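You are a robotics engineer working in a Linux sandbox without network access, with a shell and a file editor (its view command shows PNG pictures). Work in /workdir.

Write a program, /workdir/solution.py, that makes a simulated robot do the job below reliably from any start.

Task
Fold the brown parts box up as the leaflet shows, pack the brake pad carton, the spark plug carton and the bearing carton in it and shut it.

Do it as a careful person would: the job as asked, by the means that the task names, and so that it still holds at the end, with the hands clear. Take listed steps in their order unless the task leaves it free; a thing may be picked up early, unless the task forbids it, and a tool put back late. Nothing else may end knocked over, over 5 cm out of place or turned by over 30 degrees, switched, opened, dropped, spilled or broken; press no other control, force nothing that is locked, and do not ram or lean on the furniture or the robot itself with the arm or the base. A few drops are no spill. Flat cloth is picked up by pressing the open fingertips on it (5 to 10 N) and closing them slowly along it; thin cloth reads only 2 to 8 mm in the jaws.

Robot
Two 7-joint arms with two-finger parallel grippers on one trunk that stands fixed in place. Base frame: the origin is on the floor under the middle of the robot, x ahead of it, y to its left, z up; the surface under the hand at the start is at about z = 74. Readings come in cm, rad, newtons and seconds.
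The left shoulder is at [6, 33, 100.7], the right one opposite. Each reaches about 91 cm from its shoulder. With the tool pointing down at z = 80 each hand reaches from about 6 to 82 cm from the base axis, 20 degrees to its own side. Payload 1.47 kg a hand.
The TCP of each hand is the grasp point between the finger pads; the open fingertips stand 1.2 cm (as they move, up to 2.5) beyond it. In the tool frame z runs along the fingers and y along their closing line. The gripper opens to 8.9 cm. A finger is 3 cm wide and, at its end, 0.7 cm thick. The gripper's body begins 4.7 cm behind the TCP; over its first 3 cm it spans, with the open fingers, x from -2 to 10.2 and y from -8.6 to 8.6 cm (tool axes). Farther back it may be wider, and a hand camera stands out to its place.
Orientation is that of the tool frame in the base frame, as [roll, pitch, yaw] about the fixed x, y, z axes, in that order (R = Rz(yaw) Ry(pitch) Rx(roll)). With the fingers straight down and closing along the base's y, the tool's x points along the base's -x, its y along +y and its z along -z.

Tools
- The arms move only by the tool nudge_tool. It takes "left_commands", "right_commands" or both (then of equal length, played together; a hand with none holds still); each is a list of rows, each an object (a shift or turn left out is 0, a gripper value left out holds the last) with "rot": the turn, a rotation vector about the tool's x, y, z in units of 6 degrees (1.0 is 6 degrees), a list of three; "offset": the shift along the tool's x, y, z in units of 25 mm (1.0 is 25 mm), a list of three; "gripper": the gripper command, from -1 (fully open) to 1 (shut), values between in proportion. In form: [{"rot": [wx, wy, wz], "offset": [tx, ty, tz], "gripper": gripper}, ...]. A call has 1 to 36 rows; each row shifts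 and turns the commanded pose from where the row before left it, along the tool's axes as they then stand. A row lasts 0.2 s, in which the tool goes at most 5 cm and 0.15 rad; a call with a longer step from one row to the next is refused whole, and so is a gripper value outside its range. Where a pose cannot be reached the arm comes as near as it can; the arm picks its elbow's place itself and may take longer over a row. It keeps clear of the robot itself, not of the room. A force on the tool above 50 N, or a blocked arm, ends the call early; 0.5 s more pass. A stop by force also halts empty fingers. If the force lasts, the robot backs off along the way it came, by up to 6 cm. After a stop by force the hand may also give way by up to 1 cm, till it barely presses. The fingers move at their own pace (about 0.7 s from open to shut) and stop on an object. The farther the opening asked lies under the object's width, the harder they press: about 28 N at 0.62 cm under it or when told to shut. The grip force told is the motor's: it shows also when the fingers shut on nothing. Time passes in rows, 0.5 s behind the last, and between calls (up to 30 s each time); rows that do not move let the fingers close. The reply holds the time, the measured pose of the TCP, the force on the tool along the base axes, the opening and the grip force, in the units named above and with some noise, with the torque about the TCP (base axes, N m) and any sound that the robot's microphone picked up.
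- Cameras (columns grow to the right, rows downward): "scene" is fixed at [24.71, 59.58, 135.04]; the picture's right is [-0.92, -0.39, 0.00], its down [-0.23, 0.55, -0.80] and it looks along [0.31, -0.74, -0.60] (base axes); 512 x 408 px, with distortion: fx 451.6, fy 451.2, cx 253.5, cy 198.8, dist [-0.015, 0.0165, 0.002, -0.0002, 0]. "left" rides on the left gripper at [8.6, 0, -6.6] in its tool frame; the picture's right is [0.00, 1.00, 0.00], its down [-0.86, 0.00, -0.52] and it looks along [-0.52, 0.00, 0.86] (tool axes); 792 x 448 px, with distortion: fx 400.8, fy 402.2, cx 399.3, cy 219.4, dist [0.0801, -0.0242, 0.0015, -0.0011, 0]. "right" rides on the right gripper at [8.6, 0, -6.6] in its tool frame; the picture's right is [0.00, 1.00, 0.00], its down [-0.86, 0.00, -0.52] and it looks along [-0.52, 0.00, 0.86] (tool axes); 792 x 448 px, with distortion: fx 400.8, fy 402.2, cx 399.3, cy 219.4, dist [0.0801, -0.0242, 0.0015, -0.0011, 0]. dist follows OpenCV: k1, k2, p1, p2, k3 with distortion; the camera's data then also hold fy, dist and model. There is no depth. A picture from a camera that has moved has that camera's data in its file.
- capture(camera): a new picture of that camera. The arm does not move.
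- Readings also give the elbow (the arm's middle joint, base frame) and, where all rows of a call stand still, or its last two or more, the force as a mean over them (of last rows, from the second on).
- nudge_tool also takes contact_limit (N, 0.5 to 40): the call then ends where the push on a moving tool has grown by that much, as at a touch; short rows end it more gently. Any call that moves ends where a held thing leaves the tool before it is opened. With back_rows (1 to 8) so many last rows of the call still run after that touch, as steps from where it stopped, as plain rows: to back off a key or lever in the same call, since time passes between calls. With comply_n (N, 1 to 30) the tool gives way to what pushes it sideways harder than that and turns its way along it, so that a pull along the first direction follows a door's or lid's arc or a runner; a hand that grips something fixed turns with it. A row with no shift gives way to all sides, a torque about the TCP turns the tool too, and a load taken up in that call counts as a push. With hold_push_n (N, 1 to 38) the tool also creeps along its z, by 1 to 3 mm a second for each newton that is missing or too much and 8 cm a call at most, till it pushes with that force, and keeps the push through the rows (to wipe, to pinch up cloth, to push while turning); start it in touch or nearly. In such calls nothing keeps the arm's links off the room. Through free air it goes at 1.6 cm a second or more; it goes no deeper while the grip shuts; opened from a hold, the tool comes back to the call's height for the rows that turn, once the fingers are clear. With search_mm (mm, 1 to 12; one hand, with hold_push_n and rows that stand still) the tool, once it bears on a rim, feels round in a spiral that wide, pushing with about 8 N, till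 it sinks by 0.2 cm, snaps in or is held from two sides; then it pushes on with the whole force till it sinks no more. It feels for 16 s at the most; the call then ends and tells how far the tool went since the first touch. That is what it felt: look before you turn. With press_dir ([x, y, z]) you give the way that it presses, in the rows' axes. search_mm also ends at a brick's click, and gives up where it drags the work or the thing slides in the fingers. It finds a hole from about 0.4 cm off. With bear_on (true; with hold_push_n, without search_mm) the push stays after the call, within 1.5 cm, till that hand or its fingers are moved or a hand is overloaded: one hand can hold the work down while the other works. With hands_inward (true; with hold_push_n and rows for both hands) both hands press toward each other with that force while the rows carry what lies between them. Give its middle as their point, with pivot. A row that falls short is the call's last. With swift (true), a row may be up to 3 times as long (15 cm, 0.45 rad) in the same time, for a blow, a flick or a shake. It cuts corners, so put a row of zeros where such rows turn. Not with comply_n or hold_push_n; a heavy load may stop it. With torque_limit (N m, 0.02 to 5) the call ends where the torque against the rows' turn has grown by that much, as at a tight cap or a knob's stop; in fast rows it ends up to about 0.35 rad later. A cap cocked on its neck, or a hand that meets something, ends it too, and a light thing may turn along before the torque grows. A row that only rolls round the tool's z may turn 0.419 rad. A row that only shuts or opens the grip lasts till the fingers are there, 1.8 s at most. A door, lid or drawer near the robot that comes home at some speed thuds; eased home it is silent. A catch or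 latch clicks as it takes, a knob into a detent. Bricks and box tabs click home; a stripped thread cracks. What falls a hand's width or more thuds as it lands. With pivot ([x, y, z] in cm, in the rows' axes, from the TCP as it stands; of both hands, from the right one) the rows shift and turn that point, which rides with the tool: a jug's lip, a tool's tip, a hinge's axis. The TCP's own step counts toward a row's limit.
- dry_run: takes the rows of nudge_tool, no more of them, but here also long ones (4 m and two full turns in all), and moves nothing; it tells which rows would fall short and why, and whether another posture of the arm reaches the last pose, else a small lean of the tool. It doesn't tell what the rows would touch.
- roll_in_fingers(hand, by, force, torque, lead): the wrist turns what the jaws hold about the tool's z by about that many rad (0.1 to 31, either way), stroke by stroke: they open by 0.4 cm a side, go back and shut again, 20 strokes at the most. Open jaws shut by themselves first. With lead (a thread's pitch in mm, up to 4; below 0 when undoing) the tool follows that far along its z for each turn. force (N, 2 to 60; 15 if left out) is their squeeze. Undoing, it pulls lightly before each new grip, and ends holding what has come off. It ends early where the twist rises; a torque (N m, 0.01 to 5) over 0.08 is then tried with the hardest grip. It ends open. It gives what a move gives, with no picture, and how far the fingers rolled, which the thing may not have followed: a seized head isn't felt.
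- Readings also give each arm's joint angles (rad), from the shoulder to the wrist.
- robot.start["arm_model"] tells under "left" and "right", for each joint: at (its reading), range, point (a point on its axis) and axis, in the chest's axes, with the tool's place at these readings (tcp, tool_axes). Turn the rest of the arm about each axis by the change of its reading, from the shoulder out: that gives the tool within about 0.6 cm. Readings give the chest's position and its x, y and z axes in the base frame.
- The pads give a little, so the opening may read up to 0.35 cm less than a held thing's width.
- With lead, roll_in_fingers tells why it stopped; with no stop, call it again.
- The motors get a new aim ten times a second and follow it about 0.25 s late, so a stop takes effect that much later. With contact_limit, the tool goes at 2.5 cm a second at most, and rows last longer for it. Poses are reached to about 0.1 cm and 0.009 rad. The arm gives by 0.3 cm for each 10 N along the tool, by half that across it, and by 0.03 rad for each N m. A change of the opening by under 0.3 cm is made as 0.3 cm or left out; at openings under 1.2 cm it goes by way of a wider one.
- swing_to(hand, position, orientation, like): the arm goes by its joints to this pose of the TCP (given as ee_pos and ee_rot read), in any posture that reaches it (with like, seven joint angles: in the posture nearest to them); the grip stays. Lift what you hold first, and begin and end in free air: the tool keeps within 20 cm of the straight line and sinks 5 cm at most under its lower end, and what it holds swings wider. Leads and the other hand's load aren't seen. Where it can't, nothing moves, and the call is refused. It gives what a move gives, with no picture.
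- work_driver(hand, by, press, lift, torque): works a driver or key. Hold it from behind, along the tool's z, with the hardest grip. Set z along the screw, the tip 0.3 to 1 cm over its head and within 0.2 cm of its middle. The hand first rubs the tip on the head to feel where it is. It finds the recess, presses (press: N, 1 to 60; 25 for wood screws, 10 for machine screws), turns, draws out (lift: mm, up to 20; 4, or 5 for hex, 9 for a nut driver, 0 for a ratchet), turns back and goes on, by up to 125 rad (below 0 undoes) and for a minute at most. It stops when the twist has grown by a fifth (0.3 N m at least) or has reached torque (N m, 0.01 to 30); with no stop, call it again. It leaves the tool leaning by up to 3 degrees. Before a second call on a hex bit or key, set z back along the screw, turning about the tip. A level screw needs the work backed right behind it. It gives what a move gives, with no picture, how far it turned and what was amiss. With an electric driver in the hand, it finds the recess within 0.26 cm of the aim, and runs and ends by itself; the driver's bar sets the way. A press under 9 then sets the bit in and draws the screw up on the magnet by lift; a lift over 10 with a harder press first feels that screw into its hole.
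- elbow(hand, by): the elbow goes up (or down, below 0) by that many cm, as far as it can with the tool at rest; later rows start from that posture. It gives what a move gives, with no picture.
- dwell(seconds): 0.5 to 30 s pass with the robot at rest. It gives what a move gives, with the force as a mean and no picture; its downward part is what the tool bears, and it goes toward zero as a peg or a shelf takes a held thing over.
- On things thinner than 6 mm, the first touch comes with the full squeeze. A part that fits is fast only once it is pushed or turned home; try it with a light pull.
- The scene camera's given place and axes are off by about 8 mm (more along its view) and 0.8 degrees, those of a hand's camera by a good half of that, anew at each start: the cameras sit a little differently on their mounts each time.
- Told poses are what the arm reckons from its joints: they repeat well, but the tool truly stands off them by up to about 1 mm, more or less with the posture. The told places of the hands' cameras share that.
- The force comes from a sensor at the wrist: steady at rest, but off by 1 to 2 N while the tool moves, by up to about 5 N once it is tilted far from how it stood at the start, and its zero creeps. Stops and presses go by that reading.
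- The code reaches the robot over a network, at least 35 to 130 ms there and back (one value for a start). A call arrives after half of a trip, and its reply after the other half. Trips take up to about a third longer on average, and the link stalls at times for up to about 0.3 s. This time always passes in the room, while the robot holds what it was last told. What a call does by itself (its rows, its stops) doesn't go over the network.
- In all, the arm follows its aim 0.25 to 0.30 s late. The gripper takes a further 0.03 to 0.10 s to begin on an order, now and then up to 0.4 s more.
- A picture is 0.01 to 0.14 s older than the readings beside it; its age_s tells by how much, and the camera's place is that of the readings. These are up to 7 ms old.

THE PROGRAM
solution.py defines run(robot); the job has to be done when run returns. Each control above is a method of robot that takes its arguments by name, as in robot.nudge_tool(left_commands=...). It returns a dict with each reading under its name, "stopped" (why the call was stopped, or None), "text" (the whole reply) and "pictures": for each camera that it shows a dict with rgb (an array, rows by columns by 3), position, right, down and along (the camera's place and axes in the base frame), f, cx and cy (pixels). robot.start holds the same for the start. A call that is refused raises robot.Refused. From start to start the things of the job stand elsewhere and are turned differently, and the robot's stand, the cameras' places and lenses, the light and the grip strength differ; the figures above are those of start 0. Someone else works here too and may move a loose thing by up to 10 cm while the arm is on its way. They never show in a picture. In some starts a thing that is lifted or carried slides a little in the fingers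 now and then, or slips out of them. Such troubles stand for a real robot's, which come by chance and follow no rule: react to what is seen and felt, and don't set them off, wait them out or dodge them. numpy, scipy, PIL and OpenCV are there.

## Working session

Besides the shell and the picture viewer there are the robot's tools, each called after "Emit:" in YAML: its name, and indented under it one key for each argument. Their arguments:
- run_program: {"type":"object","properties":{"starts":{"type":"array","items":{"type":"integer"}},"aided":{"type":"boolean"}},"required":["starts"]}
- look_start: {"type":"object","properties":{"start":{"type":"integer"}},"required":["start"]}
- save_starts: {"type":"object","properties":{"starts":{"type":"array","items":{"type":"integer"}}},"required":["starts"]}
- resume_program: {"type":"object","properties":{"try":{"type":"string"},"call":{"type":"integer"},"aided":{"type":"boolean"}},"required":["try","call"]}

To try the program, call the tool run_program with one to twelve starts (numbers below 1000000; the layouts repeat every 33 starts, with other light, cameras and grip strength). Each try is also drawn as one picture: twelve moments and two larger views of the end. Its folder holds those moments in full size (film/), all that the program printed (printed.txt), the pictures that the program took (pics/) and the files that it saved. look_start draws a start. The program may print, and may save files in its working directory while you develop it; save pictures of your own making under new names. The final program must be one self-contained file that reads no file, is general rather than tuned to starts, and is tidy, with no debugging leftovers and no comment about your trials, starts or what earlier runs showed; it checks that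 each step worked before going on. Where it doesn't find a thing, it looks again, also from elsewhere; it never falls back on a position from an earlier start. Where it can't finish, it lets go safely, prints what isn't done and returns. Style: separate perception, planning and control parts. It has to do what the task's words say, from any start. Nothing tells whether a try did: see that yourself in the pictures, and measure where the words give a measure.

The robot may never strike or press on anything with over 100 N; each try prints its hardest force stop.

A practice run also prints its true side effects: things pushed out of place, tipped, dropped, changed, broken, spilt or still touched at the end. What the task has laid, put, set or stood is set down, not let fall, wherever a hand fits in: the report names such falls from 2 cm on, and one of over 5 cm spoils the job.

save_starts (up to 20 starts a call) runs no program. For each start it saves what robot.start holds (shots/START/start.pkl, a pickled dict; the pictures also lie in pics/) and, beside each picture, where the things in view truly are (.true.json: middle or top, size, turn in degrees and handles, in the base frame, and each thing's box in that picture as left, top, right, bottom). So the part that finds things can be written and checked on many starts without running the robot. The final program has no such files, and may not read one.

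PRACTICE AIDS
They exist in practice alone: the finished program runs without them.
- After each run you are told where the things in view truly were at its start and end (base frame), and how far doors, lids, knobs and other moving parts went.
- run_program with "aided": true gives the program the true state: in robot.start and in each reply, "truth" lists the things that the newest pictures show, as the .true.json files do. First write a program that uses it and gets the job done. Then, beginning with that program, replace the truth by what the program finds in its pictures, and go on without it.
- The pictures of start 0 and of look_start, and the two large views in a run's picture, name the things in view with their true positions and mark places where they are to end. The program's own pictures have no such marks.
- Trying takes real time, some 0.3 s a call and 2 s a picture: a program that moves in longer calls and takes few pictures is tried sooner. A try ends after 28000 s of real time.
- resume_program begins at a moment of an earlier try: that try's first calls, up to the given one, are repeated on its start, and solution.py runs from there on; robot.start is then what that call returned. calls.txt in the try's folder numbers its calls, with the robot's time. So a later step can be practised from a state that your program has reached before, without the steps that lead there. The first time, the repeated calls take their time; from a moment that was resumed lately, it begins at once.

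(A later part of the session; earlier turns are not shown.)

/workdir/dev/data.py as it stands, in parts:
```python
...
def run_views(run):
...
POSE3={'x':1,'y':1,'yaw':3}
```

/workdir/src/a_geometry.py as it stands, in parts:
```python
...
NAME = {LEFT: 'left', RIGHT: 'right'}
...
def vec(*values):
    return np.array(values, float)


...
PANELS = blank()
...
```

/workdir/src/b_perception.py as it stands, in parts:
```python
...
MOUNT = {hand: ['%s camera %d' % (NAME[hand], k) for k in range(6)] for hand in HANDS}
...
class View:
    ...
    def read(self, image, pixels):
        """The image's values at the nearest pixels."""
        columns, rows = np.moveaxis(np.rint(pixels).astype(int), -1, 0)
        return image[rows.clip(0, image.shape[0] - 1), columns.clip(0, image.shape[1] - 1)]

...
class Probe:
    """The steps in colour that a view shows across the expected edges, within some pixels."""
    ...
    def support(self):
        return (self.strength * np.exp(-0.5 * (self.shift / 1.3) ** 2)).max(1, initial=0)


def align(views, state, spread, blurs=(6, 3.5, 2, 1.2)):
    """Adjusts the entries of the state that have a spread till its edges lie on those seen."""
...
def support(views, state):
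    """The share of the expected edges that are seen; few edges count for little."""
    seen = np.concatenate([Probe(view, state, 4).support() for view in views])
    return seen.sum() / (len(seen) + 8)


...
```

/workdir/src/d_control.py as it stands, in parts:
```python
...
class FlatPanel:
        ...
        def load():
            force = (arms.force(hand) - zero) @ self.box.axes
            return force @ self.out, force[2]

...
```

```bash
cd /workdir && cat dev/phaseA.py dev/spy.py dev/data.py dev/buildA.sh dev/exp.sh dev/lg.sh dev/mont.py
```

```text
import json
LOG=open('log.txt','w'); TRUTH=[]
np.set_printoptions(precision=2,suppress=True,linewidth=200)
def log(*a): print(*a,file=LOG,flush=True)
class Spy:
    def __init__(s,robot): s.r=robot; s.start=robot.start; s.Refused=robot.Refused; s.n=0; s.box=None; s.things={}; s.note(robot.start); s.shots=0; s.last=robot.start
    def note(s,r):
        s.seen={t['name'].replace('brown parts box','').strip():t for t in r.get('truth') or []}; s.things.update(s.seen)
    def nudge_tool(s,**kw):
        import sys
        r=s.r.nudge_tool(**kw); s.n+=1; s.last=r
        h='left' if 'left_commands' in kw else 'right'
        f=sys._getframe(1); names=[]
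        while f and len(names)<4: names.append('%s:%d'%(f.f_code.co_name,f.f_lineno)); f=f.f_back
        extra=[l for l in r['text'].split('\n') if not l.startswith(('t:','left_','right_','chest','left joints','right joints','stops so far'))]
        p=np.array(r[h+'_ee_pos']); b=s.box or TABLE
        log(' ',s.n,r['t'],h[0],'<'.join(n for n in names[1:] if not n.startswith(('run','<'))),b.local(p),'F',np.round(np.array(r[h+'_ft_force'])@b.axes,1),'op',r[h+'_opening'],r[h+'_grasp_force'],'q',np.degrees(r[h+'_joint angles']).round().astype(int),extra or '')
        return r
    def capture(s,camera):
        r=s.r.capture(camera=camera); s.n+=1; s.note(r); s.shots+=1
        ang={n.replace('right ','R').replace('left ','L'):t['now'] for n,t in s.seen.items() if abs(t.get('now',0))>0.6}
        b=s.seen.get('',{}); log('LOOK',s.n,camera,b.get('centre'),b.get('yaw'),b.get('tilt'),str(ang).replace("'",''))
        TRUTH.append(dict(n=s.n,camera=camera,truth=r.get('truth'),tag=getattr(s,'tag',''),pose={h:[s.last[h+'_ee_pos'],s.last[h+'_ee_rot'],s.last[h+'_opening']] for h in ('left','right')})); json.dump(TRUTH,open('truth.json','w'))
        return r
    def true_box(s):
        T=s.seen if all(k in s.seen for k in('left side','right side','back wall')) else s.things
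        l,r,b=(np.array(T[k]['pivot']) for k in('left side','right side','back wall')); v=l-r
        yaw=np.degrees(np.arctan2(v[1],v[0]))-90; o=b-turn(EZ,yaw)@EX*7.15
        if abs(l[2]-74.1)<0.3: o=(2*(l+r)/2+o)/3
        s.box=Frame(o[0],o[1],yaw); log('BOX',o[:2],round(yaw,1)); return s.box
EDGE={(50.7,-11):29,(48.6,14.8):29,(56.1,-3.1):29,(50.5,-0.3):29.5,(52.6,-9.4):29,(52.8,-1.6):37.5,(48.7,-8.4):34,(58.1,1.1):34.5,(56.1,3):34,(58.1,-5.7):43.5,(55.3,-9.1):38,(59.6,-5.7):38.5,(48,-3.3):29,(51,-12.4):32,(45.5,-.8):33.5,(49.9,2):29,(51.1,2.2):37.5,(47.6,-5.5):35,(45.4,-8.1):29,(57.1,-6.5):34.5}
def run(robot):
    S=Spy(robot)
    try: phase_a(S)
    except Setback as e:
        print('SETBACK',getattr(S,'tag',''),e); log('SETBACK',e); S.capture('left'); S.capture('right')
def phase_a(S):
    arms=Arms(S)
    def look(hand,tag,box=None,height=14):
        S.tag=tag; log('==',tag)
        if box: arms.travel(hand,lookout(box,hand),height)
        S.capture(NAME[hand]); return S.true_box()
    def carton(c):
        t=S.things[c.name]; return Frame(*t['centre'][:2],t['yaw'])
    def az_for(c,f,want):
        return wrap(f.yaw-want,90 if c.length==c.width else 180)+want-f.yaw
    b=S.things['']['centre']; edge=min(EDGE.items(),key=lambda kv:np.hypot(kv[0][0]-b[0],kv[0][1]-b[1]))[1]
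    for hand in sorted(HANDS,key=lambda h:-h*arms.aim[h].position[1],reverse=True):
        arms.travel(hand,TABLE.pose(vec(50,20*hand,28),attitude(-90*hand,hand*EY,15),OPEN,np.zeros(3)),24)
    for hand in HANDS: look(hand,'survey1')
    for hand in HANDS:
        arms.travel(hand,TABLE.pose(vec(45,20*hand,30),attitude(0,-EX,20),OPEN,np.zeros(3)),24); box=look(hand,'survey2')
    for hand in HANDS: box=look(hand,'flat',box)
    work=workplace(edge)
    for c in CARTONS:
        f=carton(c); hand=1 if f.y>0 else -1
        half=abs(sin(f.yaw))*c.length/2+abs(cos(f.yaw))*c.width/2
        if abs(f.y)-half<18:
            az=az_for(c,f,0); pick_up(arms,hand,c,f,az)
            set_down(arms,hand,c,Frame(f.x,hand*(20+half),f.yaw),az,0,1.3); box=look(hand,'parked',box)
    r=first_side(box); q=-r; log('FIRST',NAME[r])
    def side(hand,box):
        hold_down(arms,box,-hand,0); box=look(hand,'held',box)
        p=FlatPanel(arms,box,hand,0,FLOOR_Y,WALL); log('held',p.prise(15,48)); look(hand,'prised'); p.push_over()
        return look(hand,'side',box)
    box=side(r,box)
    arms.travel(q,lookout(box,q),14); box=look(q,'side')
    if q*work.y>q*box.y: arms.travel(q,lookout(work,q),14)
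    drag(arms,box,r,work); box=look(q,'dragged',work)
    box=side(q,box)
    for end in (BACK,FRONT): fold_ear(arms,box,q,end)
    box=look(q,'ears1',box); box=look(r,'ears1',box)
    hold_down(arms,box,q,1.5); box=look(r,'held')
    for end in (BACK,FRONT): fold_ear(arms,box,r,end)
    box=look(r,'ears2',box)
    raise_front_wall(arms,box,r); box=look(r,'front',box); box=look(q,'front',box)
    pinch_side(arms,box,q,1.5); box=look(r,'pinched')
    roll_wall_top(arms,box,r); look(r,'rolled')
    arms.grip(q,4); take_over_inner_wall(arms,box,q); look(q,'astride')
    arms.shift(r,box.axes@vec(0,1.5*r,5),1.0); arms.travel(r,lookout(box,r),14); look(r,'astride')
    pinch_side(arms,box,r,1.5); log('squeezed',squeeze_inner_wall(arms,box,q),'clicks',arms.clicks); look(q,'squeezed')
    if arms.clicks<2: press_wall_top(arms,box,q)
    log('clicks',arms.clicks); arms.grip(r,4)
    box=look(r,'locked',box); box=look(q,'locked',box)
    hold_down(arms,box,r,17.8); box=look(q,'held')
    raise_back_wall(arms,box,q); box=look(q,'reared',box,16)
    def wing(hand,box):
        p=FlatPanel(arms,box,hand,17.8,LID_Y,TUCK); arms.travel(hand,p.finger(TUCK+0.7,10),16)
        log('held',p.prise(17,55)); look(hand,'prised'); p.curl_over(max(15,S.things[NAME[hand]+' lid wing']['now']+3))
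        return look(hand,'wing',box,16)
    box=wing(q,box)
    hold_down(arms,box,q,17.8,16); box=look(r,'held',box,16)
    box=wing(r,box); tilt=S.things['back wall']['now']
    arms.travel(r,tray_grip(box,r,tilt,3.5),16); check_pinch(arms.grip(r,0,rest=1),CARD,'side')
    arms.travel(q,lookout(box,q),16); lower_tray(arms,box,r,tilt); box=look(q,'lowered')
    bend_flap(arms,box,q,S.things['back wall']['now']); box=look(q,'flap',box,19)
    arms.grip(r,3.5); box=look(r,'flap',box,16)
    for c in CARTONS:
        f=carton(c); hand=1 if f.y>0 else -1
        arms.travel(hand,TABLE.pose(vec(f.x+1,f.y,14),attitude(0),OPEN,np.zeros(3)),16); S.tag='carton'; S.capture(NAME[hand]); f=carton(c)
        az=az_for(c,f,c.azimuth*hand+box.yaw); pick_up(arms,hand,c,f,az); arms.shift(hand,3*EZ,carrying=True); S.tag='inhand'; S.capture(NAME[hand])
        box=look(-hand,'packing')
        p=box.world(vec(*c.place,0)); set_down(arms,hand,c,Frame(p[0],p[1],box.yaw),c.azimuth*hand,CARD,5.2)
        box=look(hand,'packed',box)
    lid=Lid(arms,box,RIGHT); lid.swing_over(S.things['back wall']['now']); lid.box=look(LEFT,'ajar'); lid.back_up(LEFT); look(RIGHT,'ajar')
    lid.tuck(); look(RIGHT,'shut',box); arms.shift(LEFT,1.5*EX); look(LEFT,'shut',box)
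    print({n:t['now'] for n,t in S.things.items() if n in('lid','back wall','lid flap','wall top','left lid wing','right lid wing')},arms.clicks)


import json
LOG=open('log.txt','w'); TRUTH=[]
np.set_printoptions(precision=2,suppress=True,linewidth=200)
def log(*a): print(*a,file=LOG,flush=True)
class Spy:
    def __init__(s,robot): s.r=robot; s.start=robot.start; s.Refused=robot.Refused; s.n=0; s.box=None; s.things={}; s.note(robot.start); s.shots=0; s.last=robot.start
    def note(s,r):
        s.seen={t['name'].replace('brown parts box','').strip():t for t in r.get('truth') or []}; s.things.update(s.seen)
    def nudge_tool(s,**kw):
        import sys
        r=s.r.nudge_tool(**kw); s.n+=1; s.last=r
        h='left' if 'left_commands' in kw else 'right'
        f=sys._getframe(1); names=[]
        while f and len(names)<4: names.append('%s:%d'%(f.f_code.co_name,f.f_lineno)); f=f.f_back
        extra=[l for l in r['text'].split('\n') if not l.startswith(('t:','left_','right_','chest','left joints','right joints','stops so far'))]
        p=np.array(r[h+'_ee_pos']); b=s.box or TABLE
        log(' ',s.n,r['t'],h[0],'<'.join(n for n in names[1:] if not n.startswith(('run','<'))),b.local(p),'F',np.round(np.array(r[h+'_ft_force'])@b.axes,1),'op',r[h+'_opening'],r[h+'_grasp_force'],'q',np.degrees(r[h+'_joint angles']).round().astype(int),extra or '')
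        return r
    def capture(s,camera):
        r=s.r.capture(camera=camera); s.n+=1; s.note(r); s.shots+=1
        ang={n.replace('right ','R').replace('left ','L'):t['now'] for n,t in s.seen.items() if abs(t.get('now',0))>0.6}
        b=s.seen.get('',{}); log('LOOK',s.n,camera,b.get('centre'),b.get('yaw'),b.get('tilt'),str(ang).replace("'",''))
        TRUTH.append(dict(n=s.n,camera=camera,truth=r.get('truth'),tag=getattr(s,'tag',''),pose={h:[s.last[h+'_ee_pos'],s.last[h+'_ee_rot'],s.last[h+'_opening']] for h in ('left','right')})); json.dump(TRUTH,open('truth.json','w'))
        return r
    def true_box(s):
        T=s.seen if all(k in s.seen for k in('left side','right side','back wall')) else s.things
        l,r,b=(np.array(T[k]['pivot']) for k in('left side','right side','back wall')); v=l-r
        yaw=np.degrees(np.arctan2(v[1],v[0]))-90; o=b-turn(EZ,yaw)@EX*7.15
        if abs(l[2]-74.1)<0.3: o=(2*(l+r)/2+o)/3
        s.box=Frame(o[0],o[1],yaw); log('BOX',o[:2],round(yaw,1)); return s.box
EDGE={(50.7,-11):29,(48.6,14.8):29,(56.1,-3.1):29,(50.5,-0.3):29.5,(52.6,-9.4):29,(52.8,-1.6):37.5,(48.7,-8.4):34,(58.1,1.1):34.5,(56.1,3):34,(58.1,-5.7):43.5,(55.3,-9.1):38,(59.6,-5.7):38.5,(48,-3.3):29,(51,-12.4):32,(45.5,-.8):33.5,(49.9,2):29,(51.1,2.2):37.5,(47.6,-5.5):35,(45.4,-8.1):29,(57.1,-6.5):34.5}
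def run(robot):
    S=Spy(robot)
    try: phase_a(S)
    except Setback as e:
        print('SETBACK',getattr(S,'tag',''),e); log('SETBACK',e); S.capture('left'); S.capture('right')
import sys,glob,json,pickle,os
sys.path.insert(0,'/workdir/dev')
exec(''.join(open('/workdir/src/'+f).read() for f in ('a_geometry.py','b_perception.py')))
np.set_printoptions(precision=2,suppress=True,linewidth=200)
def picture(path):
    c=json.load(open(path.replace('.png','.json'))); c={k:np.array(v) if isinstance(v,list) else v for k,v in c.items()}; c['rgb']=cv2.imread(path)[:,:,::-1].copy(); return c
def hp(p): return Pose(np.array(p[0]),Rotation.from_euler('xyz',p[1]).as_matrix(),p[2])
HAND={'left':1,'right':-1}
ZERO={**dict.fromkeys(PANELS,0.0),**dict.fromkeys(MOUNT[1]+MOUNT[-1],0.0)}
def true_state(truth,prev):
    T={t['name'].replace('brown parts box','').strip().replace('lid wing','wing').replace('lid flap','flap'):t for t in truth}
    s=dict(prev)
    for n in PANELS:
        if n in T: s[n]=T[n]['now']
    tilt=T['']['tilt'] if '' in T else s['floor']
    if tilt>5 and s['back wall']>5: s['floor']=s['back wall'] if 'back wall' in T else prev['floor']; s['back wall']=0.0
    elif '' in T: s['floor']=0.0
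    obs=[(n,np.array(T[n]['pivot'])) for n in PANELS if n in T]
    def f(v):
        A,O=placements({**s,'x':v[0],'y':v[1],'yaw':v[2]}); r=[]
        for n,p in obs:
            k=list(PANELS).index(n); P=PANELS[n]
            if 'ear' in n or 'wing' in n: continue
            h=vec(*P.hinge,CREASE_Z); r+=list((A[k]@h+O[k]-p)[:2])
        return np.r_[r,1e-3*(v-v0)]
    b=T.get('',None); v0=vec(b['centre'][0],b['centre'][1],wrap(b['yaw']+90)) if b else vec(prev['x'],prev['y'],prev['yaw'])
    s['x'],s['y'],s['yaw']=least_squares(f,v0).x
    return s,T
def start_views(k):
    S=pickle.load(open('/workdir/shots/%d/start.pkl'%k,'rb')); P={h:hp([S[n+'_ee_pos'],S[n+'_ee_rot'],S[n+'_opening']]) for n,h in HAND.items()}
    return [View(h,S['pictures'][n],P) for n,h in HAND.items()],P
def run_views(run):
    d=glob.glob('/workdir/runs/'+run)[0]; T=json.load(open(d+'/truth.json'))
    fs=[f for f in sorted(glob.glob(d+'/pics/*.png'),key=lambda f:int(f.split('/')[-1].split('_')[0])) if '/000_' not in f]
    k=int(d.split('start')[1]); out=[]; s=dict(ZERO)
    sv=[]
    if os.path.exists('/workdir/shots/%d'%k):
        P=start_views(k)[1]; sv=[View(h,picture(d+'/pics/000_%s.png'%n),P) for n,h in HAND.items()]
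    for f,t in zip(fs,T):
        v=View(HAND[t['camera']],picture(f),{HAND[n]:hp(p) for n,p in t['pose'].items()}); v.tag=t['tag']; v.poses={HAND[n]:hp(p) for n,p in t['pose'].items()}
        if t['truth'] is not None: s,v.T=true_state(t['truth'],s); v.true=s
        out.append(v)
    return sv,out
def overlay(v,s,sc=2):
    im=cv2.resize(v.picture['rgb'][:,:,::-1],None,fx=sc,fy=sc,interpolation=cv2.INTER_CUBIC); im[cv2.resize(v.clear,None,fx=sc,fy=sc,interpolation=0)==0,0]=110
    P=Probe(v,s,4); E=v.project(EDGES.place(s,P.chosen),s)
    for e,w in zip(E,P.support()):
        m=e.mean(0); e=m+(e-m)*0.5
        cv2.line(im,*[tuple(np.int32(((q+0.5)*sc-0.5)*16)) for q in e],(0,255,0) if w>0.45 else (0,0,255),1,cv2.LINE_AA,4)
    return im
def mosaic(ims,cols,path='/tmp/m.png'):
    ims=ims+[ims[0]*0]*(-len(ims)%cols); cv2.imwrite(path,np.vstack([np.hstack(ims[i:i+cols]) for i in range(0,len(ims),cols)]))
POSE3={'x':1,'y':1,'yaw':3}
#!/bin/sh
cd /workdir && cat src/a_geometry.py src/c_planning.py src/d_control.py dev/phaseA.py > solution.py && python3 -c "import solution" 
#!/bin/sh
# usage: exp.sh < body   (body defines phase_a(S))
cd /workdir && cat > /tmp/body.py && cat src/a_geometry.py src/c_planning.py src/d_control.py dev/spy.py /tmp/body.py > solution.py && python3 -c "import solution"
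#!/bin/sh
d=$(ls -d /workdir/runs/${1:-}* | tail -1); grep -v '^BOX' $d/log.txt | sed 's/<phase_a:[0-9]*//; s/  */ /g' | cut -c1-${2:-250}
import sys,glob
from PIL import Image, ImageDraw
# usage: mont.py run cols idx...  (idx into sorted pic list without 000; or 'all')
run=sorted(glob.glob('/workdir/runs/%s*'%sys.argv[1]))[-1] if sys.argv[1]!='last' else sorted(glob.glob('/workdir/runs/*'))[-1]
fs=[f for f in sorted(glob.glob(run+'/pics/*.png'),key=lambda f:int(f.split('/')[-1].split('_')[0])) if '/000_' not in f]
cols=int(sys.argv[2])
if len(sys.argv)>3:
    sel=[]
    for a in sys.argv[3:]:
        if ':' in a: sel+=fs[slice(*[int(x) if x else None for x in a.split(':')])]
        else: sel.append(fs[int(a)])
    fs=sel
rows=(len(fs)+cols-1)//cols
sc=min(1,1800/(792*cols)) if cols>1 else 1.6
w,h=int(792*sc),int(448*sc)
W=Image.new('RGB',(w*cols,h*rows))
for i,f in enumerate(fs):
    m=Image.open(f)
    m=m.rotate(180).resize((w,h),Image.LANCZOS) if 'scene' not in f else m.resize((int(h*512/408),h),Image.LANCZOS)
    ImageDraw.Draw(m).text((2,2),f.split('/')[-1],fill=(255,255,0))
    W.paste(m,(w*(i%cols),h*(i//cols)))
W.save('/tmp/m.png'); print(run,len(fs))
```

```bash
cd /workdir && python3 dev/mont.py 035_start9 3 2 3 4 9 10 11 16 19 20 27 30 33 36 37 44 && cp /tmp/m.png /tmp/m1.png; ls runs/035_start9 runs/035_start9/pics | head -30; cat runs/035_start9/pics/000_scene.json
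```

```text
/workdir/runs/035_start9 15
runs/035_start9:
calls.txt
film
film.png
log.txt
pics
printed.txt
solution.py
truth.json

runs/035_start9/pics:
000_left.json
000_left.png
000_right.json
000_right.png
000_scene.json
000_scene.png
004_left.json
004_left.png
005_right.json
005_right.png
007_left.json
007_left.png
010_right.json
010_right.png
012_left.json
012_left.png
015_right.json
015_right.png
027_left.json
{"position": [39.47, -68.19, 153.36], "right": [0.9098, -0.415, 0.0], "down": [-0.3046, -0.6677, -0.6793], "along": [0.2819, 0.618, -0.7339], "f": 452.5, "cx": 253.5, "cy": 198.8, "fy": 452.2, "dist": [-0.015, 0.0165, 0.002, -0.0002, 0], "model": "radial", "age_s": 0.077}
```

View /tmp/m1.png

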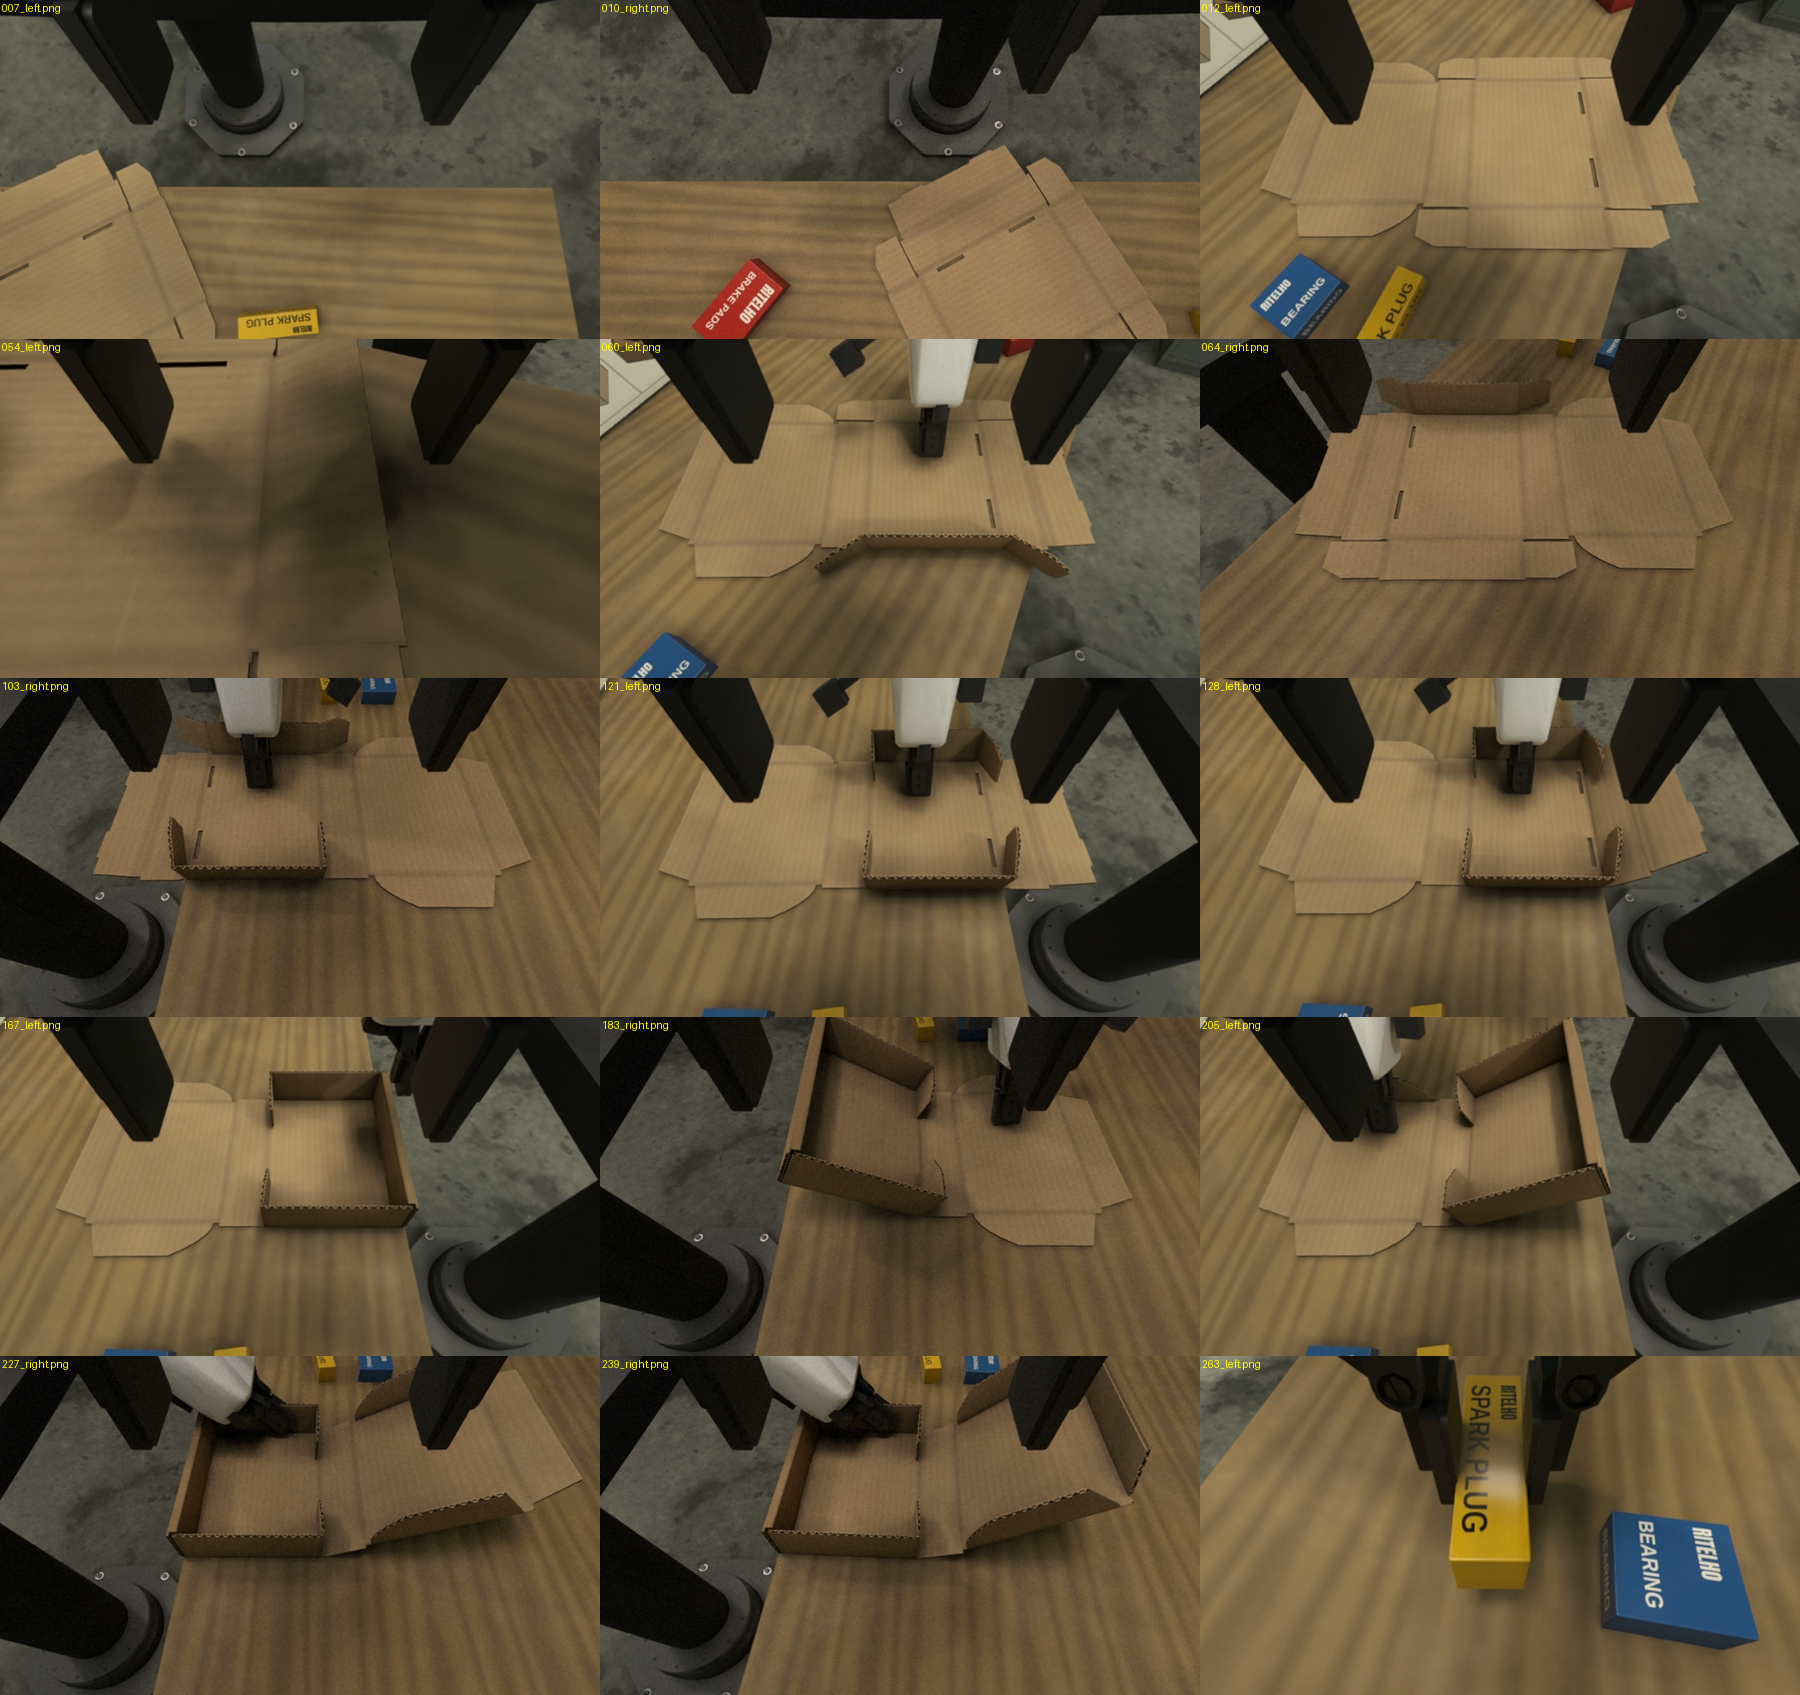

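```bash
cd /workdir && cat > /tmp/t1.py <<'E'
exec(open('/workdir/dev/data.py').read())
import time
run=sys.argv[1]
sv,V=run_views(run)
flat=[v for v in V if v.tag in('survey1','survey2','flat')]
s=dict(flat[-1].true)
sp={**POSE3,**dict.fromkeys(MOUNT[1]+MOUNT[-1],0.45)}
cal=align(sv+flat[2:],s,sp,(8,6,4,3,2,1.2,1.2))
M={k:cal[k] for k in MOUNT[1]+MOUNT[-1]}
pickle.dump(M,open('/tmp/mount_%s.pkl'%run,'wb'))
print('cal',[round(cal[k]-s[k],2) for k in POSE3],vec(*M.values()))
for i,v in enumerate(V):
    if i<4: continue
    t={**v.true,**M}
    if v.tag in('carton','inhand'): continue
    t0=time.time()
    f=align([v],t,{'x':.5,'y':.5,'yaw':2})
    sp={'x':.5,'y':.5,'yaw':2,**{n:4 for n in PANELS if abs(t[n])>3}}
    g=align([v],t,sp)
    print(i,v.tag,NAME[v.hand],'n',len(Probe(v,t,4).chosen),'sup %.2f %.2f %.2f'%(support([v],t),support([v],f),support([v],g)),vec(*[f[k]-t[k] for k in POSE3]),vec(*[g[k]-t[k] for k in POSE3]),{n.replace('right ','R').replace('left ','L'):round(float(g[n]-t[n])) for n in sp if n in PANELS and abs(g[n]-t[n])>2},'%.1fs'%(time.time()-t0))
E
python3 /tmp/t1.py 035_start9
```

```text
cal [np.float64(-0.08), np.float64(-0.09), np.float64(0.19)] [-0.3   0.53  0.22 -0.1   0.16 -0.35 -0.23 -0.49  0.12 -0.37  0.06 -0.18]
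4 flat left n 86 sup 0.63 0.75 0.75 [-0.08 -0.07  0.21] [-0.08 -0.07  0.21] {} 0.1s
5 flat right n 85 sup 0.65 0.71 0.71 [-0.06 -0.08  0.24] [-0.06 -0.08  0.24] {} 0.1s
6 parked left n 88 sup 0.64 0.75 0.75 [-0.08 -0.08  0.19] [-0.08 -0.08  0.19] {} 0.1s
7 parked left n 88 sup 0.64 0.76 0.76 [-0.07 -0.08  0.19] [-0.07 -0.08  0.19] {} 0.1s
8 held left n 80 sup 0.58 0.75 0.75 [-0.1  -0.1   0.23] [-0.1  -0.1   0.23] {} 0.1s
9 prised left n 12 sup 0.30 0.42 0.42 [-0.    0.    0.41] [-0.    0.    0.41] {} 0.1s
10 side left n 103 sup 0.50 0.57 0.62 [-0.09 -0.03  0.14] [-0.08 -0.04  0.17] {} 0.1s
11 side right n 107 sup 0.48 0.61 0.63 [-0.05 -0.15  0.11] [-0.06 -0.15  0.12] {'Lside': 3} 0.1s
12 dragged right n 93 sup 0.60 0.71 0.71 [-0.05 -0.09  0.32] [-0.05 -0.09  0.33] {} 0.1s
13 held right n 86 sup 0.56 0.69 0.70 [-0.03 -0.12  0.27] [-0.03 -0.12  0.28] {} 0.1s
14 prised right n 12 sup 0.46 0.54 0.55 [ 0.   -0.03  0.26] [ 0.   -0.02  0.27] {} 0.1s
15 side right n 102 sup 0.53 0.65 0.66 [-0.03 -0.13  0.15] [-0.03 -0.12  0.18] {} 0.1s
16 ears1 right n 112 sup 0.66 0.71 0.71 [ 0.02 -0.07  0.2 ] [ 0.01 -0.06  0.19] {} 0.1s
17 ears1 left n 134 sup 0.51 0.53 0.59 [-0.07 -0.04  0.13] [-0.08 -0.07  0.15] {} 0.1s
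18 held left n 117 sup 0.55 0.58 0.65 [-0.07 -0.04  0.27] [-0.08 -0.09  0.34] {} 0.1s
19 ears2 left n 121 sup 0.64 0.69 0.71 [-0.06 -0.03  0.11] [-0.07 -0.03  0.1 ] {} 0.1s
20 front left n 122 sup 0.57 0.64 0.67 [-0.09 -0.02  0.15] [-0.09 -0.05  0.18] {'Rside': 2} 0.1s
21 front right n 134 sup 0.54 0.62 0.63 [-0.02 -0.13  0.27] [-0.03 -0.11  0.23] {} 0.1s
22 pinched left n 143 sup 0.61 0.67 0.68 [-0.06 -0.05  0.23] [-0.06 -0.08  0.29] {} 0.1s
23 rolled left n 45 sup 0.32 0.62 0.62 [0.17 0.05 0.43] [0.08 0.02 0.4 ] {} 0.1s
24 astride right n 34 sup 0.46 0.54 0.58 [-0.01  0.02  0.22] [-0.05  0.03  0.17] {} 0.1s
25 astride left n 112 sup 0.57 0.67 0.70 [-0.06 -0.09  0.3 ] [-0.07 -0.09  0.28] {'Rside': 3} 0.1s
26 squeezed right n 95 sup 0.44 0.52 0.55 [0.02 0.05 0.16] [-0.13  0.05  0.06] {'front wall': 2} 0.1s
27 locked left n 155 sup 0.65 0.67 0.69 [-0.02 -0.07  0.14] [-0.02 -0.09  0.15] {'Rside': 2} 0.1s
28 locked right n 158 sup 0.68 0.69 0.72 [ 0.   -0.07  0.22] [ 0.02 -0.04  0.16] {'Lside': 3} 0.1s
29 held right n 157 sup 0.66 0.71 0.73 [ 0.02 -0.14  0.4 ] [ 0.02 -0.1   0.35] {'Lside': 2} 0.1s
30 reared right n 153 sup 0.57 0.57 0.61 [-0.01 -0.05  0.14] [-0.04 -0.    0.04] {} 0.1s
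31 prised right n 16 sup 0.12 0.44 0.45 [-0.01 -0.1  -0.05] [ 0.02 -0.08 -0.11] {} 0.1s
32 wing right n 168 sup 0.57 0.58 0.62 [ 0.03 -0.05  0.02] [ 0.01 -0.01 -0.02] {} 0.1s
33 held left n 159 sup 0.47 0.51 0.55 [-0.01 -0.11  0.33] [-0.07 -0.12  0.32] {} 0.1s
34 prised left n 17 sup 0.44 0.48 0.48 [-0.01 -0.04  0.14] [-0.01 -0.04  0.16] {} 0.1s
35 wing left n 171 sup 0.48 0.50 0.52 [-0.02 -0.09  0.27] [-0.1  -0.09  0.27] {} 0.1s
36 lowered right n 146 sup 0.67 0.69 0.70 [-0.02 -0.06  0.18] [-0.02 -0.03  0.16] {} 0.1s
37 flap right n 148 sup 0.60 0.64 0.68 [-0.04 -0.11  0.31] [-0.02 -0.08  0.22] {} 0.1s
38 flap left n 174 sup 0.59 0.65 0.69 [-0.06 -0.09  0.29] [-0.07 -0.1   0.25] {} 0.1s
41 packing left n 174 sup 0.59 0.67 0.71 [-0.07 -0.09  0.29] [-0.08 -0.1   0.22] {'Rside': 2} 0.1s
42 packed right n 174 sup 0.67 0.68 0.71 [-0.01 -0.06  0.28] [-0.01 -0.08  0.19] {'Lside': 3} 0.1s
45 packing right n 175 sup 0.67 0.69 0.71 [-0.   -0.06  0.2 ] [ 0.   -0.07  0.16] {'Lside': 2} 0.1s
46 packed left n 175 sup 0.56 0.64 0.69 [-0.08 -0.08  0.11] [-0.08 -0.1   0.15] {'Rside': 3} 0.1s
49 packing right n 174 sup 0.68 0.69 0.71 [-0.01 -0.05  0.23] [-0.01 -0.06  0.15] {'Lside': 2} 0.1s
50 packed left n 176 sup 0.63 0.66 0.70 [-0.03 -0.09  0.23] [-0.04 -0.08  0.17] {} 0.1s
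51 ajar left n 156 sup 0.14 0.18 0.20 [-0.28 -0.09  0.19] [-0.05 -0.11  0.48] {} 0.1s
52 ajar right n 60 sup 0.33 0.49 0.54 [-0.02  0.09  0.13] [-0.01  0.11  0.21] {} 0.1s
53 shut right n 149 sup 0.67 0.72 0.74 [-0.03 -0.1  -0.07] [-0.05 -0.12  0.01] {'Lside': 3} 0.1s
54 shut left n 174 sup 0.64 0.70 0.73 [-0.04 -0.09  0.2 ] [-0.04 -0.05  0.19] {'Rside': 3} 0.1s
```

```bash
cd /workdir && python3 - <<'E'
from PIL import Image, ImageDraw
W=Image.new('RGB',(5*380,4*303))
for k in range(20):
    m=Image.open('shots/%d/pics/000_scene.png'%k).resize((380,303),Image.LANCZOS); ImageDraw.Draw(m).text((2,2),str(k),fill=(255,255,0)); W.paste(m,(380*(k%5),303*(k//5)))
W.save('/tmp/m.png')
E
cat runs/035_start5/printed.txt; tail -22 runs/035_start5/log.txt | cut -c1-330
```

```text
SETBACK carton it slipped out of the left hand
  212 518.0 l shift:287<phase_a:752 [-0.06 25.89  6.57] F [ 0.4  0.1 -0.6] op 2.41 20.9 q [ -4   6  14 141  -3  34  10] 
LOOK 213 left [46.4, -0.1, 74.1] -91.0 0 {Lside: 79.4, Rlid wing: 90.0, Lback ear: 92.2, Rside: 81.1, Lfront ear: 77.3, Rback ear: 91.9, Llid wing: 87.9, Rfront ear: 78.3, lid flap: 65.2, inner wall: 42.2}
== packing
LOOK 214 right [46.4, -0.1, 74.1] -91.0 0 {Lside: 79.4, Rlid wing: 90.0, Lback ear: 92.2, Rside: 81.1, Lfront ear: 77.3, Rback ear: 91.9, Llid wing: 87.9, Rfront ear: 78.3, lid flap: 65.2, inner wall: 42.2}
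BOX [46.42 -0.04] -0.6
  215 520.9 l travel:280<set_down:645<phase_a:754 [0.3  1.42 8.78] F [ 0.3  0.3 -0.7] op 2.41 20.8 q [ 17  21  22 117 -11  45  45] 
  216 522.3 l set_down:646<phase_a:754 [0.22 1.35 5.01] F [ 0.3  0.1 -0.5] op 2.41 20.6 q [ 19  25  20 118 -13  40  47] 
  217 524.2 l set_down:647<phase_a:754 [0.2  1.38 3.93] F [ 0.5  0.3 -0.1] op 2.41 20.5 q [ 19  26  20 118 -14  38  47] ["stopped in row 7 (left hand): the force on the tool changed by as much as was asked; the commanded pose now lies on the row's line, as far along as the tool got"]
  218 525.7 l grip:290<set_down:648<phase_a:754 [0.2  1.37 3.93] F [ 0.3  0.3 -0.1] op 3.13 0.1 q [ 19  26  20 118 -14  38  47] 
  219 527.1 l shift:287<set_down:649<phase_a:754 [0.19 1.35 9.94] F [ 0.3  0.3 -0.5] op 3.13 0.0 q [ 17  19  22 116 -10  46  45] 
== packed
  220 531.0 l travel:280<look:692<phase_a:755 [ 3.95 13.93 22.07] F [ 0.4  0.2 -0.2] op 8.87 0.1 q [ 13   3  11 114  -1  63 113] 
LOOK 221 left [46.4, -0.1, 74.1] -91.0 0 {Rlid wing: 90.0, Llid wing: 87.9, Rside: 81.1, Lside: 79.4, Lback ear: 92.2, Rback ear: 91.9, Lfront ear: 77.3, Rfront ear: 78.3, lid flap: 65.2, inner wall: 42.2}
BOX [46.42 -0.04] -0.6
  222 534.7 l travel:280<phase_a:751 [11.96 29.79 13.85] F [ 0.4  0.1 -0.1] op 8.87 0.1 q [ -3  17   7 111  -3  52   6] 
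LOOK 223 left [46.4, -0.1, 74.1] -91.0 0 {Rlid wing: 90.0, Rside: 81.1, Rback ear: 91.9, Llid wing: 87.9, Rfront ear: 78.3, lid flap: 65.2, inner wall: 42.2, back wall: 32.5, Lback ear: 92.2, Lside: 79.4}
  224 539.3 l travel:280<pick_up:640<phase_a:752 [10.95 29.81  2.96] F [ 0.4  0.2 -0.1] op 7.17 0.0 q [ 10  27  -7 117   6  36 109] 
  225 540.9 l grip:290<pick_up:641<phase_a:752 [10.95 29.81  2.97] F [ 0.3  0.2 -0.1] op 4.79 21.4 q [ 10  27  -7 117   6  36 109] 
  226 542.2 l shift:287<phase_a:752 [10.99 29.77  5.98] F [ 0.4  0.2 -0.3] op 3.94 0.1 q [ 11  23  -7 117   5  41 109] ['stopped in row 2 (left hand): the held thing left the tool; the commanded pose is now the measured one']
SETBACK it slipped out of the left hand
LOOK 227 left [46.4, -0.1, 74.1] -91.0 0 {Rlid wing: 90.0, Rside: 81.1, Rback ear: 91.9, Llid wing: 87.9, Lback ear: 92.2, Lside: 79.4, Rfront ear: 78.3, lid flap: 65.2, inner wall: 42.2, back wall: 32.5}
LOOK 228 right [46.4, -0.1, 74.1] -91.0 0 {Rlid wing: 90.0, Rside: 81.1, Rback ear: 91.9, Llid wing: 87.9, Lback ear: 92.2, Lside: 79.4, Rfront ear: 78.3, lid flap: 65.2, inner wall: 42.2, back wall: 32.5}
```

View /tmp/m.png

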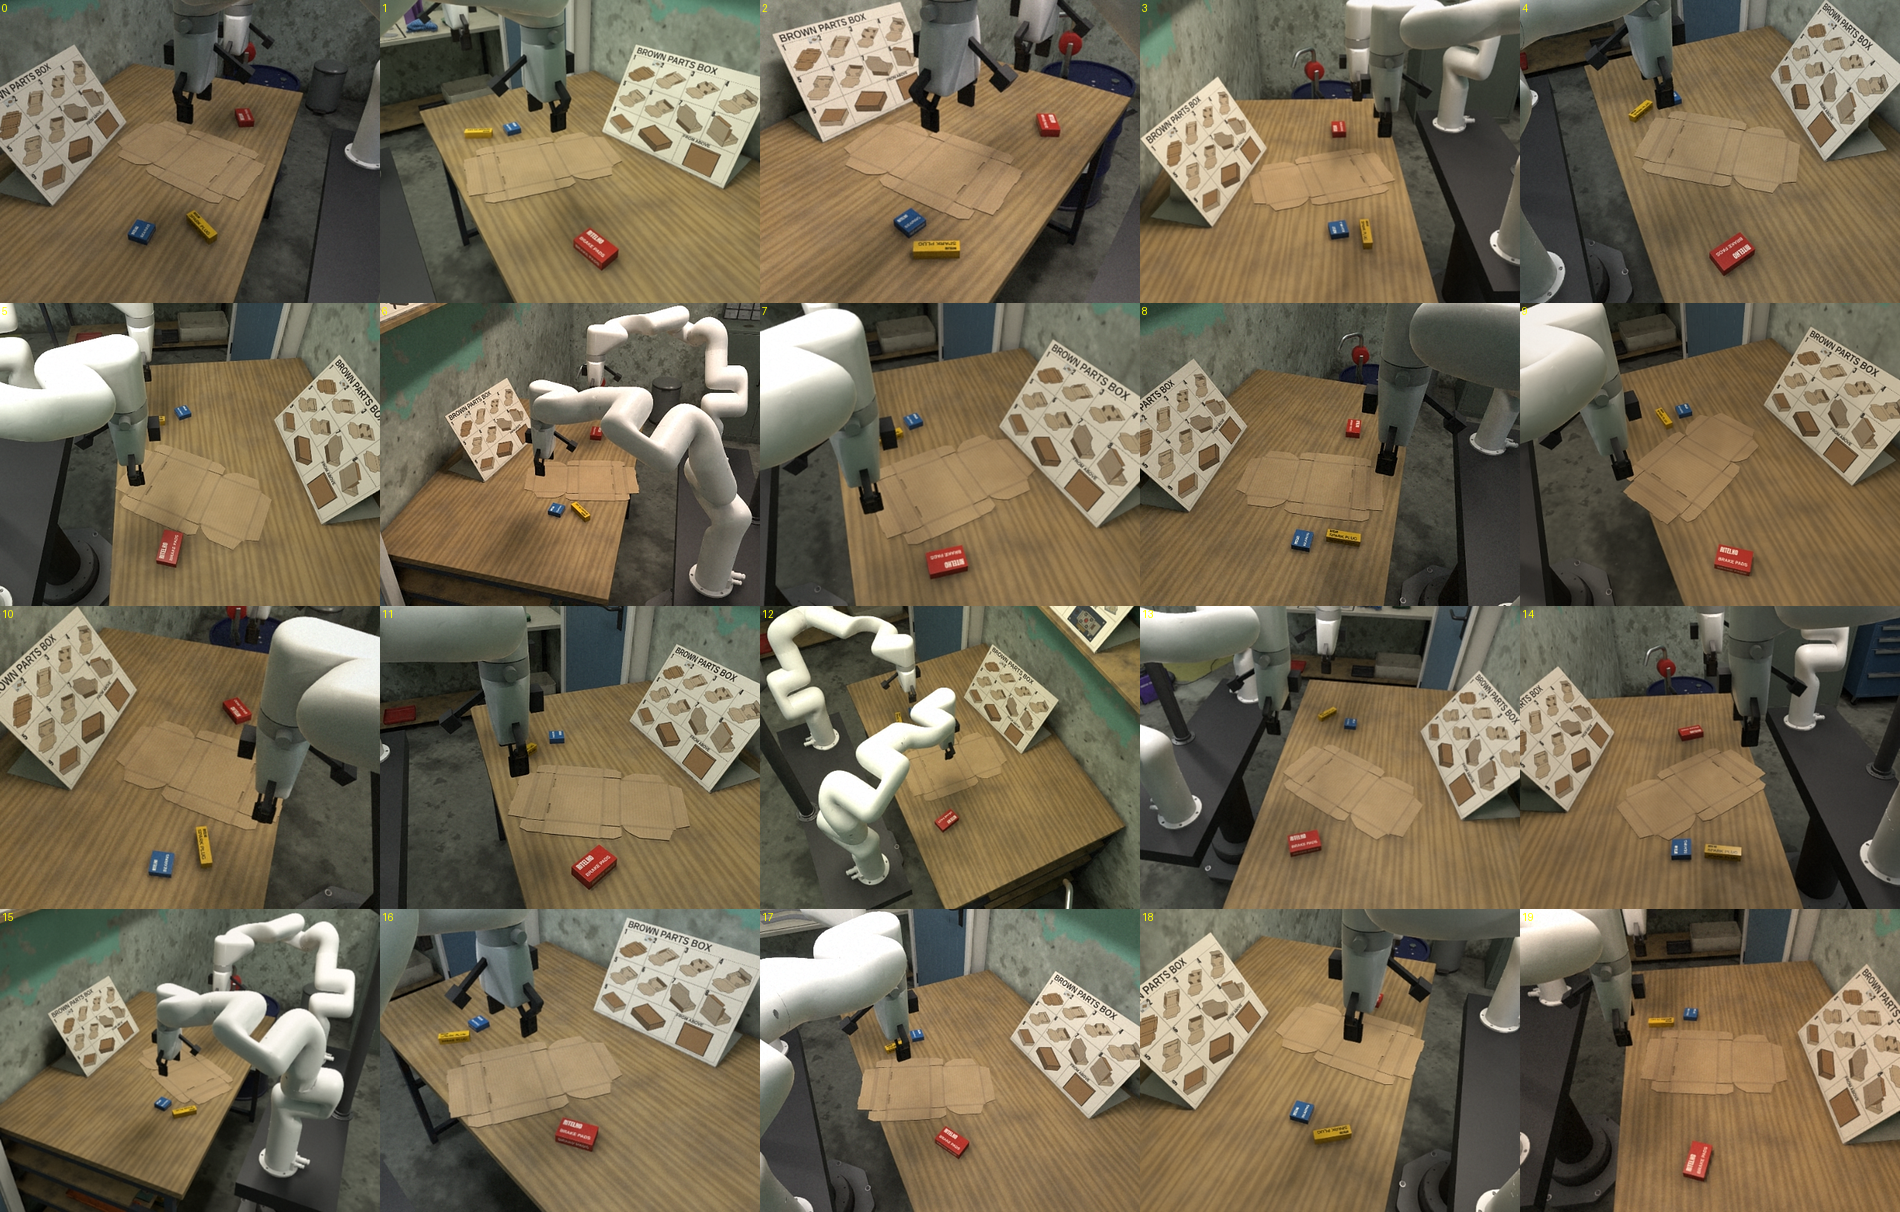

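```bash
cd /workdir && grep -h -i "click" runs/035_start9/log.txt runs/036_start12/log.txt | cut -c1-260; grep -h -o '\[["'"'"'].*' runs/03[56]*/log.txt | sed 's/row [0-9]*/row N/' | sort | uniq -c | sort -rn | cut -c1-260; for r in runs/031* runs/032* runs/033* runs/034*; do echo $r $(ls $r/pics/*.png | wc -l) $(ls $r/truth.json 2>/dev/null); done; python3 -c "
import json;T=json.load(open('runs/035_start9/truth.json'));print([t for t in T[39]['truth'] if 'carton' in t['name']])"
```

```text
squeezed 0.92 clicks 0
  130 318.3 r press_wall_top:526<phase_a:733 [-6.81 -2.91  7.12] F [-1.4 -2.4  9.1] op 0.0 21.0 q [ 33  17   5 123  -3  40 130] ['heard: click, click']
clicks 2
squeezed 0.92 clicks 0
  17 279.6 l press_wall_top:526<phase_a:696 [-6.54  2.9   7.08] F [-1.4  3.8 10.9] op 0.0 21.8 q [ 13   5  35 142  -5  34 142] ['heard: click, click']
      6 ["stopped in row N (left hand): the force on the tool changed by as much as was asked; the commanded pose now lies on the row's line, as far along as the tool got"]
      5 ["stopped in row N (right hand): the force on the tool changed by as much as was asked; the commanded pose now lies on the row's line, as far along as the tool got"]
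      2 ['heard: click, click']
      1 ['stopped in row N (right hand): the arm was blocked (hand on something outside); the commanded pose is now the measured one']
      1 ['stopped in row N (left hand): the held thing left the tool; the commanded pose is now the measured one']
      1 ['stopped in row N (left hand): the arm was blocked (hand on something outside); the commanded pose is now the measured one']
runs/031_start0 4
runs/031_start1 4
runs/031_start12 4
runs/031_start14 4
runs/031_start5 4
runs/031_start9 4
runs/032_start1 16 runs/032_start1/truth.json
runs/032_start12 15 runs/032_start12/truth.json
runs/032_start9 17 runs/032_start9/truth.json
runs/033_start1 24 runs/033_start1/truth.json
runs/033_start12 23 runs/033_start12/truth.json
runs/033_start9 37 runs/033_start9/truth.json
runs/034_start9 16 runs/034_start9/truth.json
[{'name': 'brake pad carton', 'centre': [59.0, -37.0, 75.3], 'size': [8.5, 5.2, 2.6], 'yaw': -38.0, 'tilt': 0, 'foot_top_z': [74.0, 76.6]}, {'name': 'spark plug carton', 'centre': [60.3, 24.6, 75.2], 'size': [8.8, 2.4, 2.4], 'yaw': -84.0, 'tilt': 0, 'foot_top_z': [74.0, 76.4]}, {'name': 'bearing carton', 'centre': [68.0, 22.5, 75.0], 'size': [4.8, 4.8, 2.0], 'yaw': -93.0, 'tilt': 0, 'foot_top_z': [74.0, 76.0]}]
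```

```bash
cd /workdir && python3 dev/mont.py 035_start9 3 39 40 41 43 47 48 49 50 51 53 31 25
```

```text
/workdir/runs/035_start9 12
```

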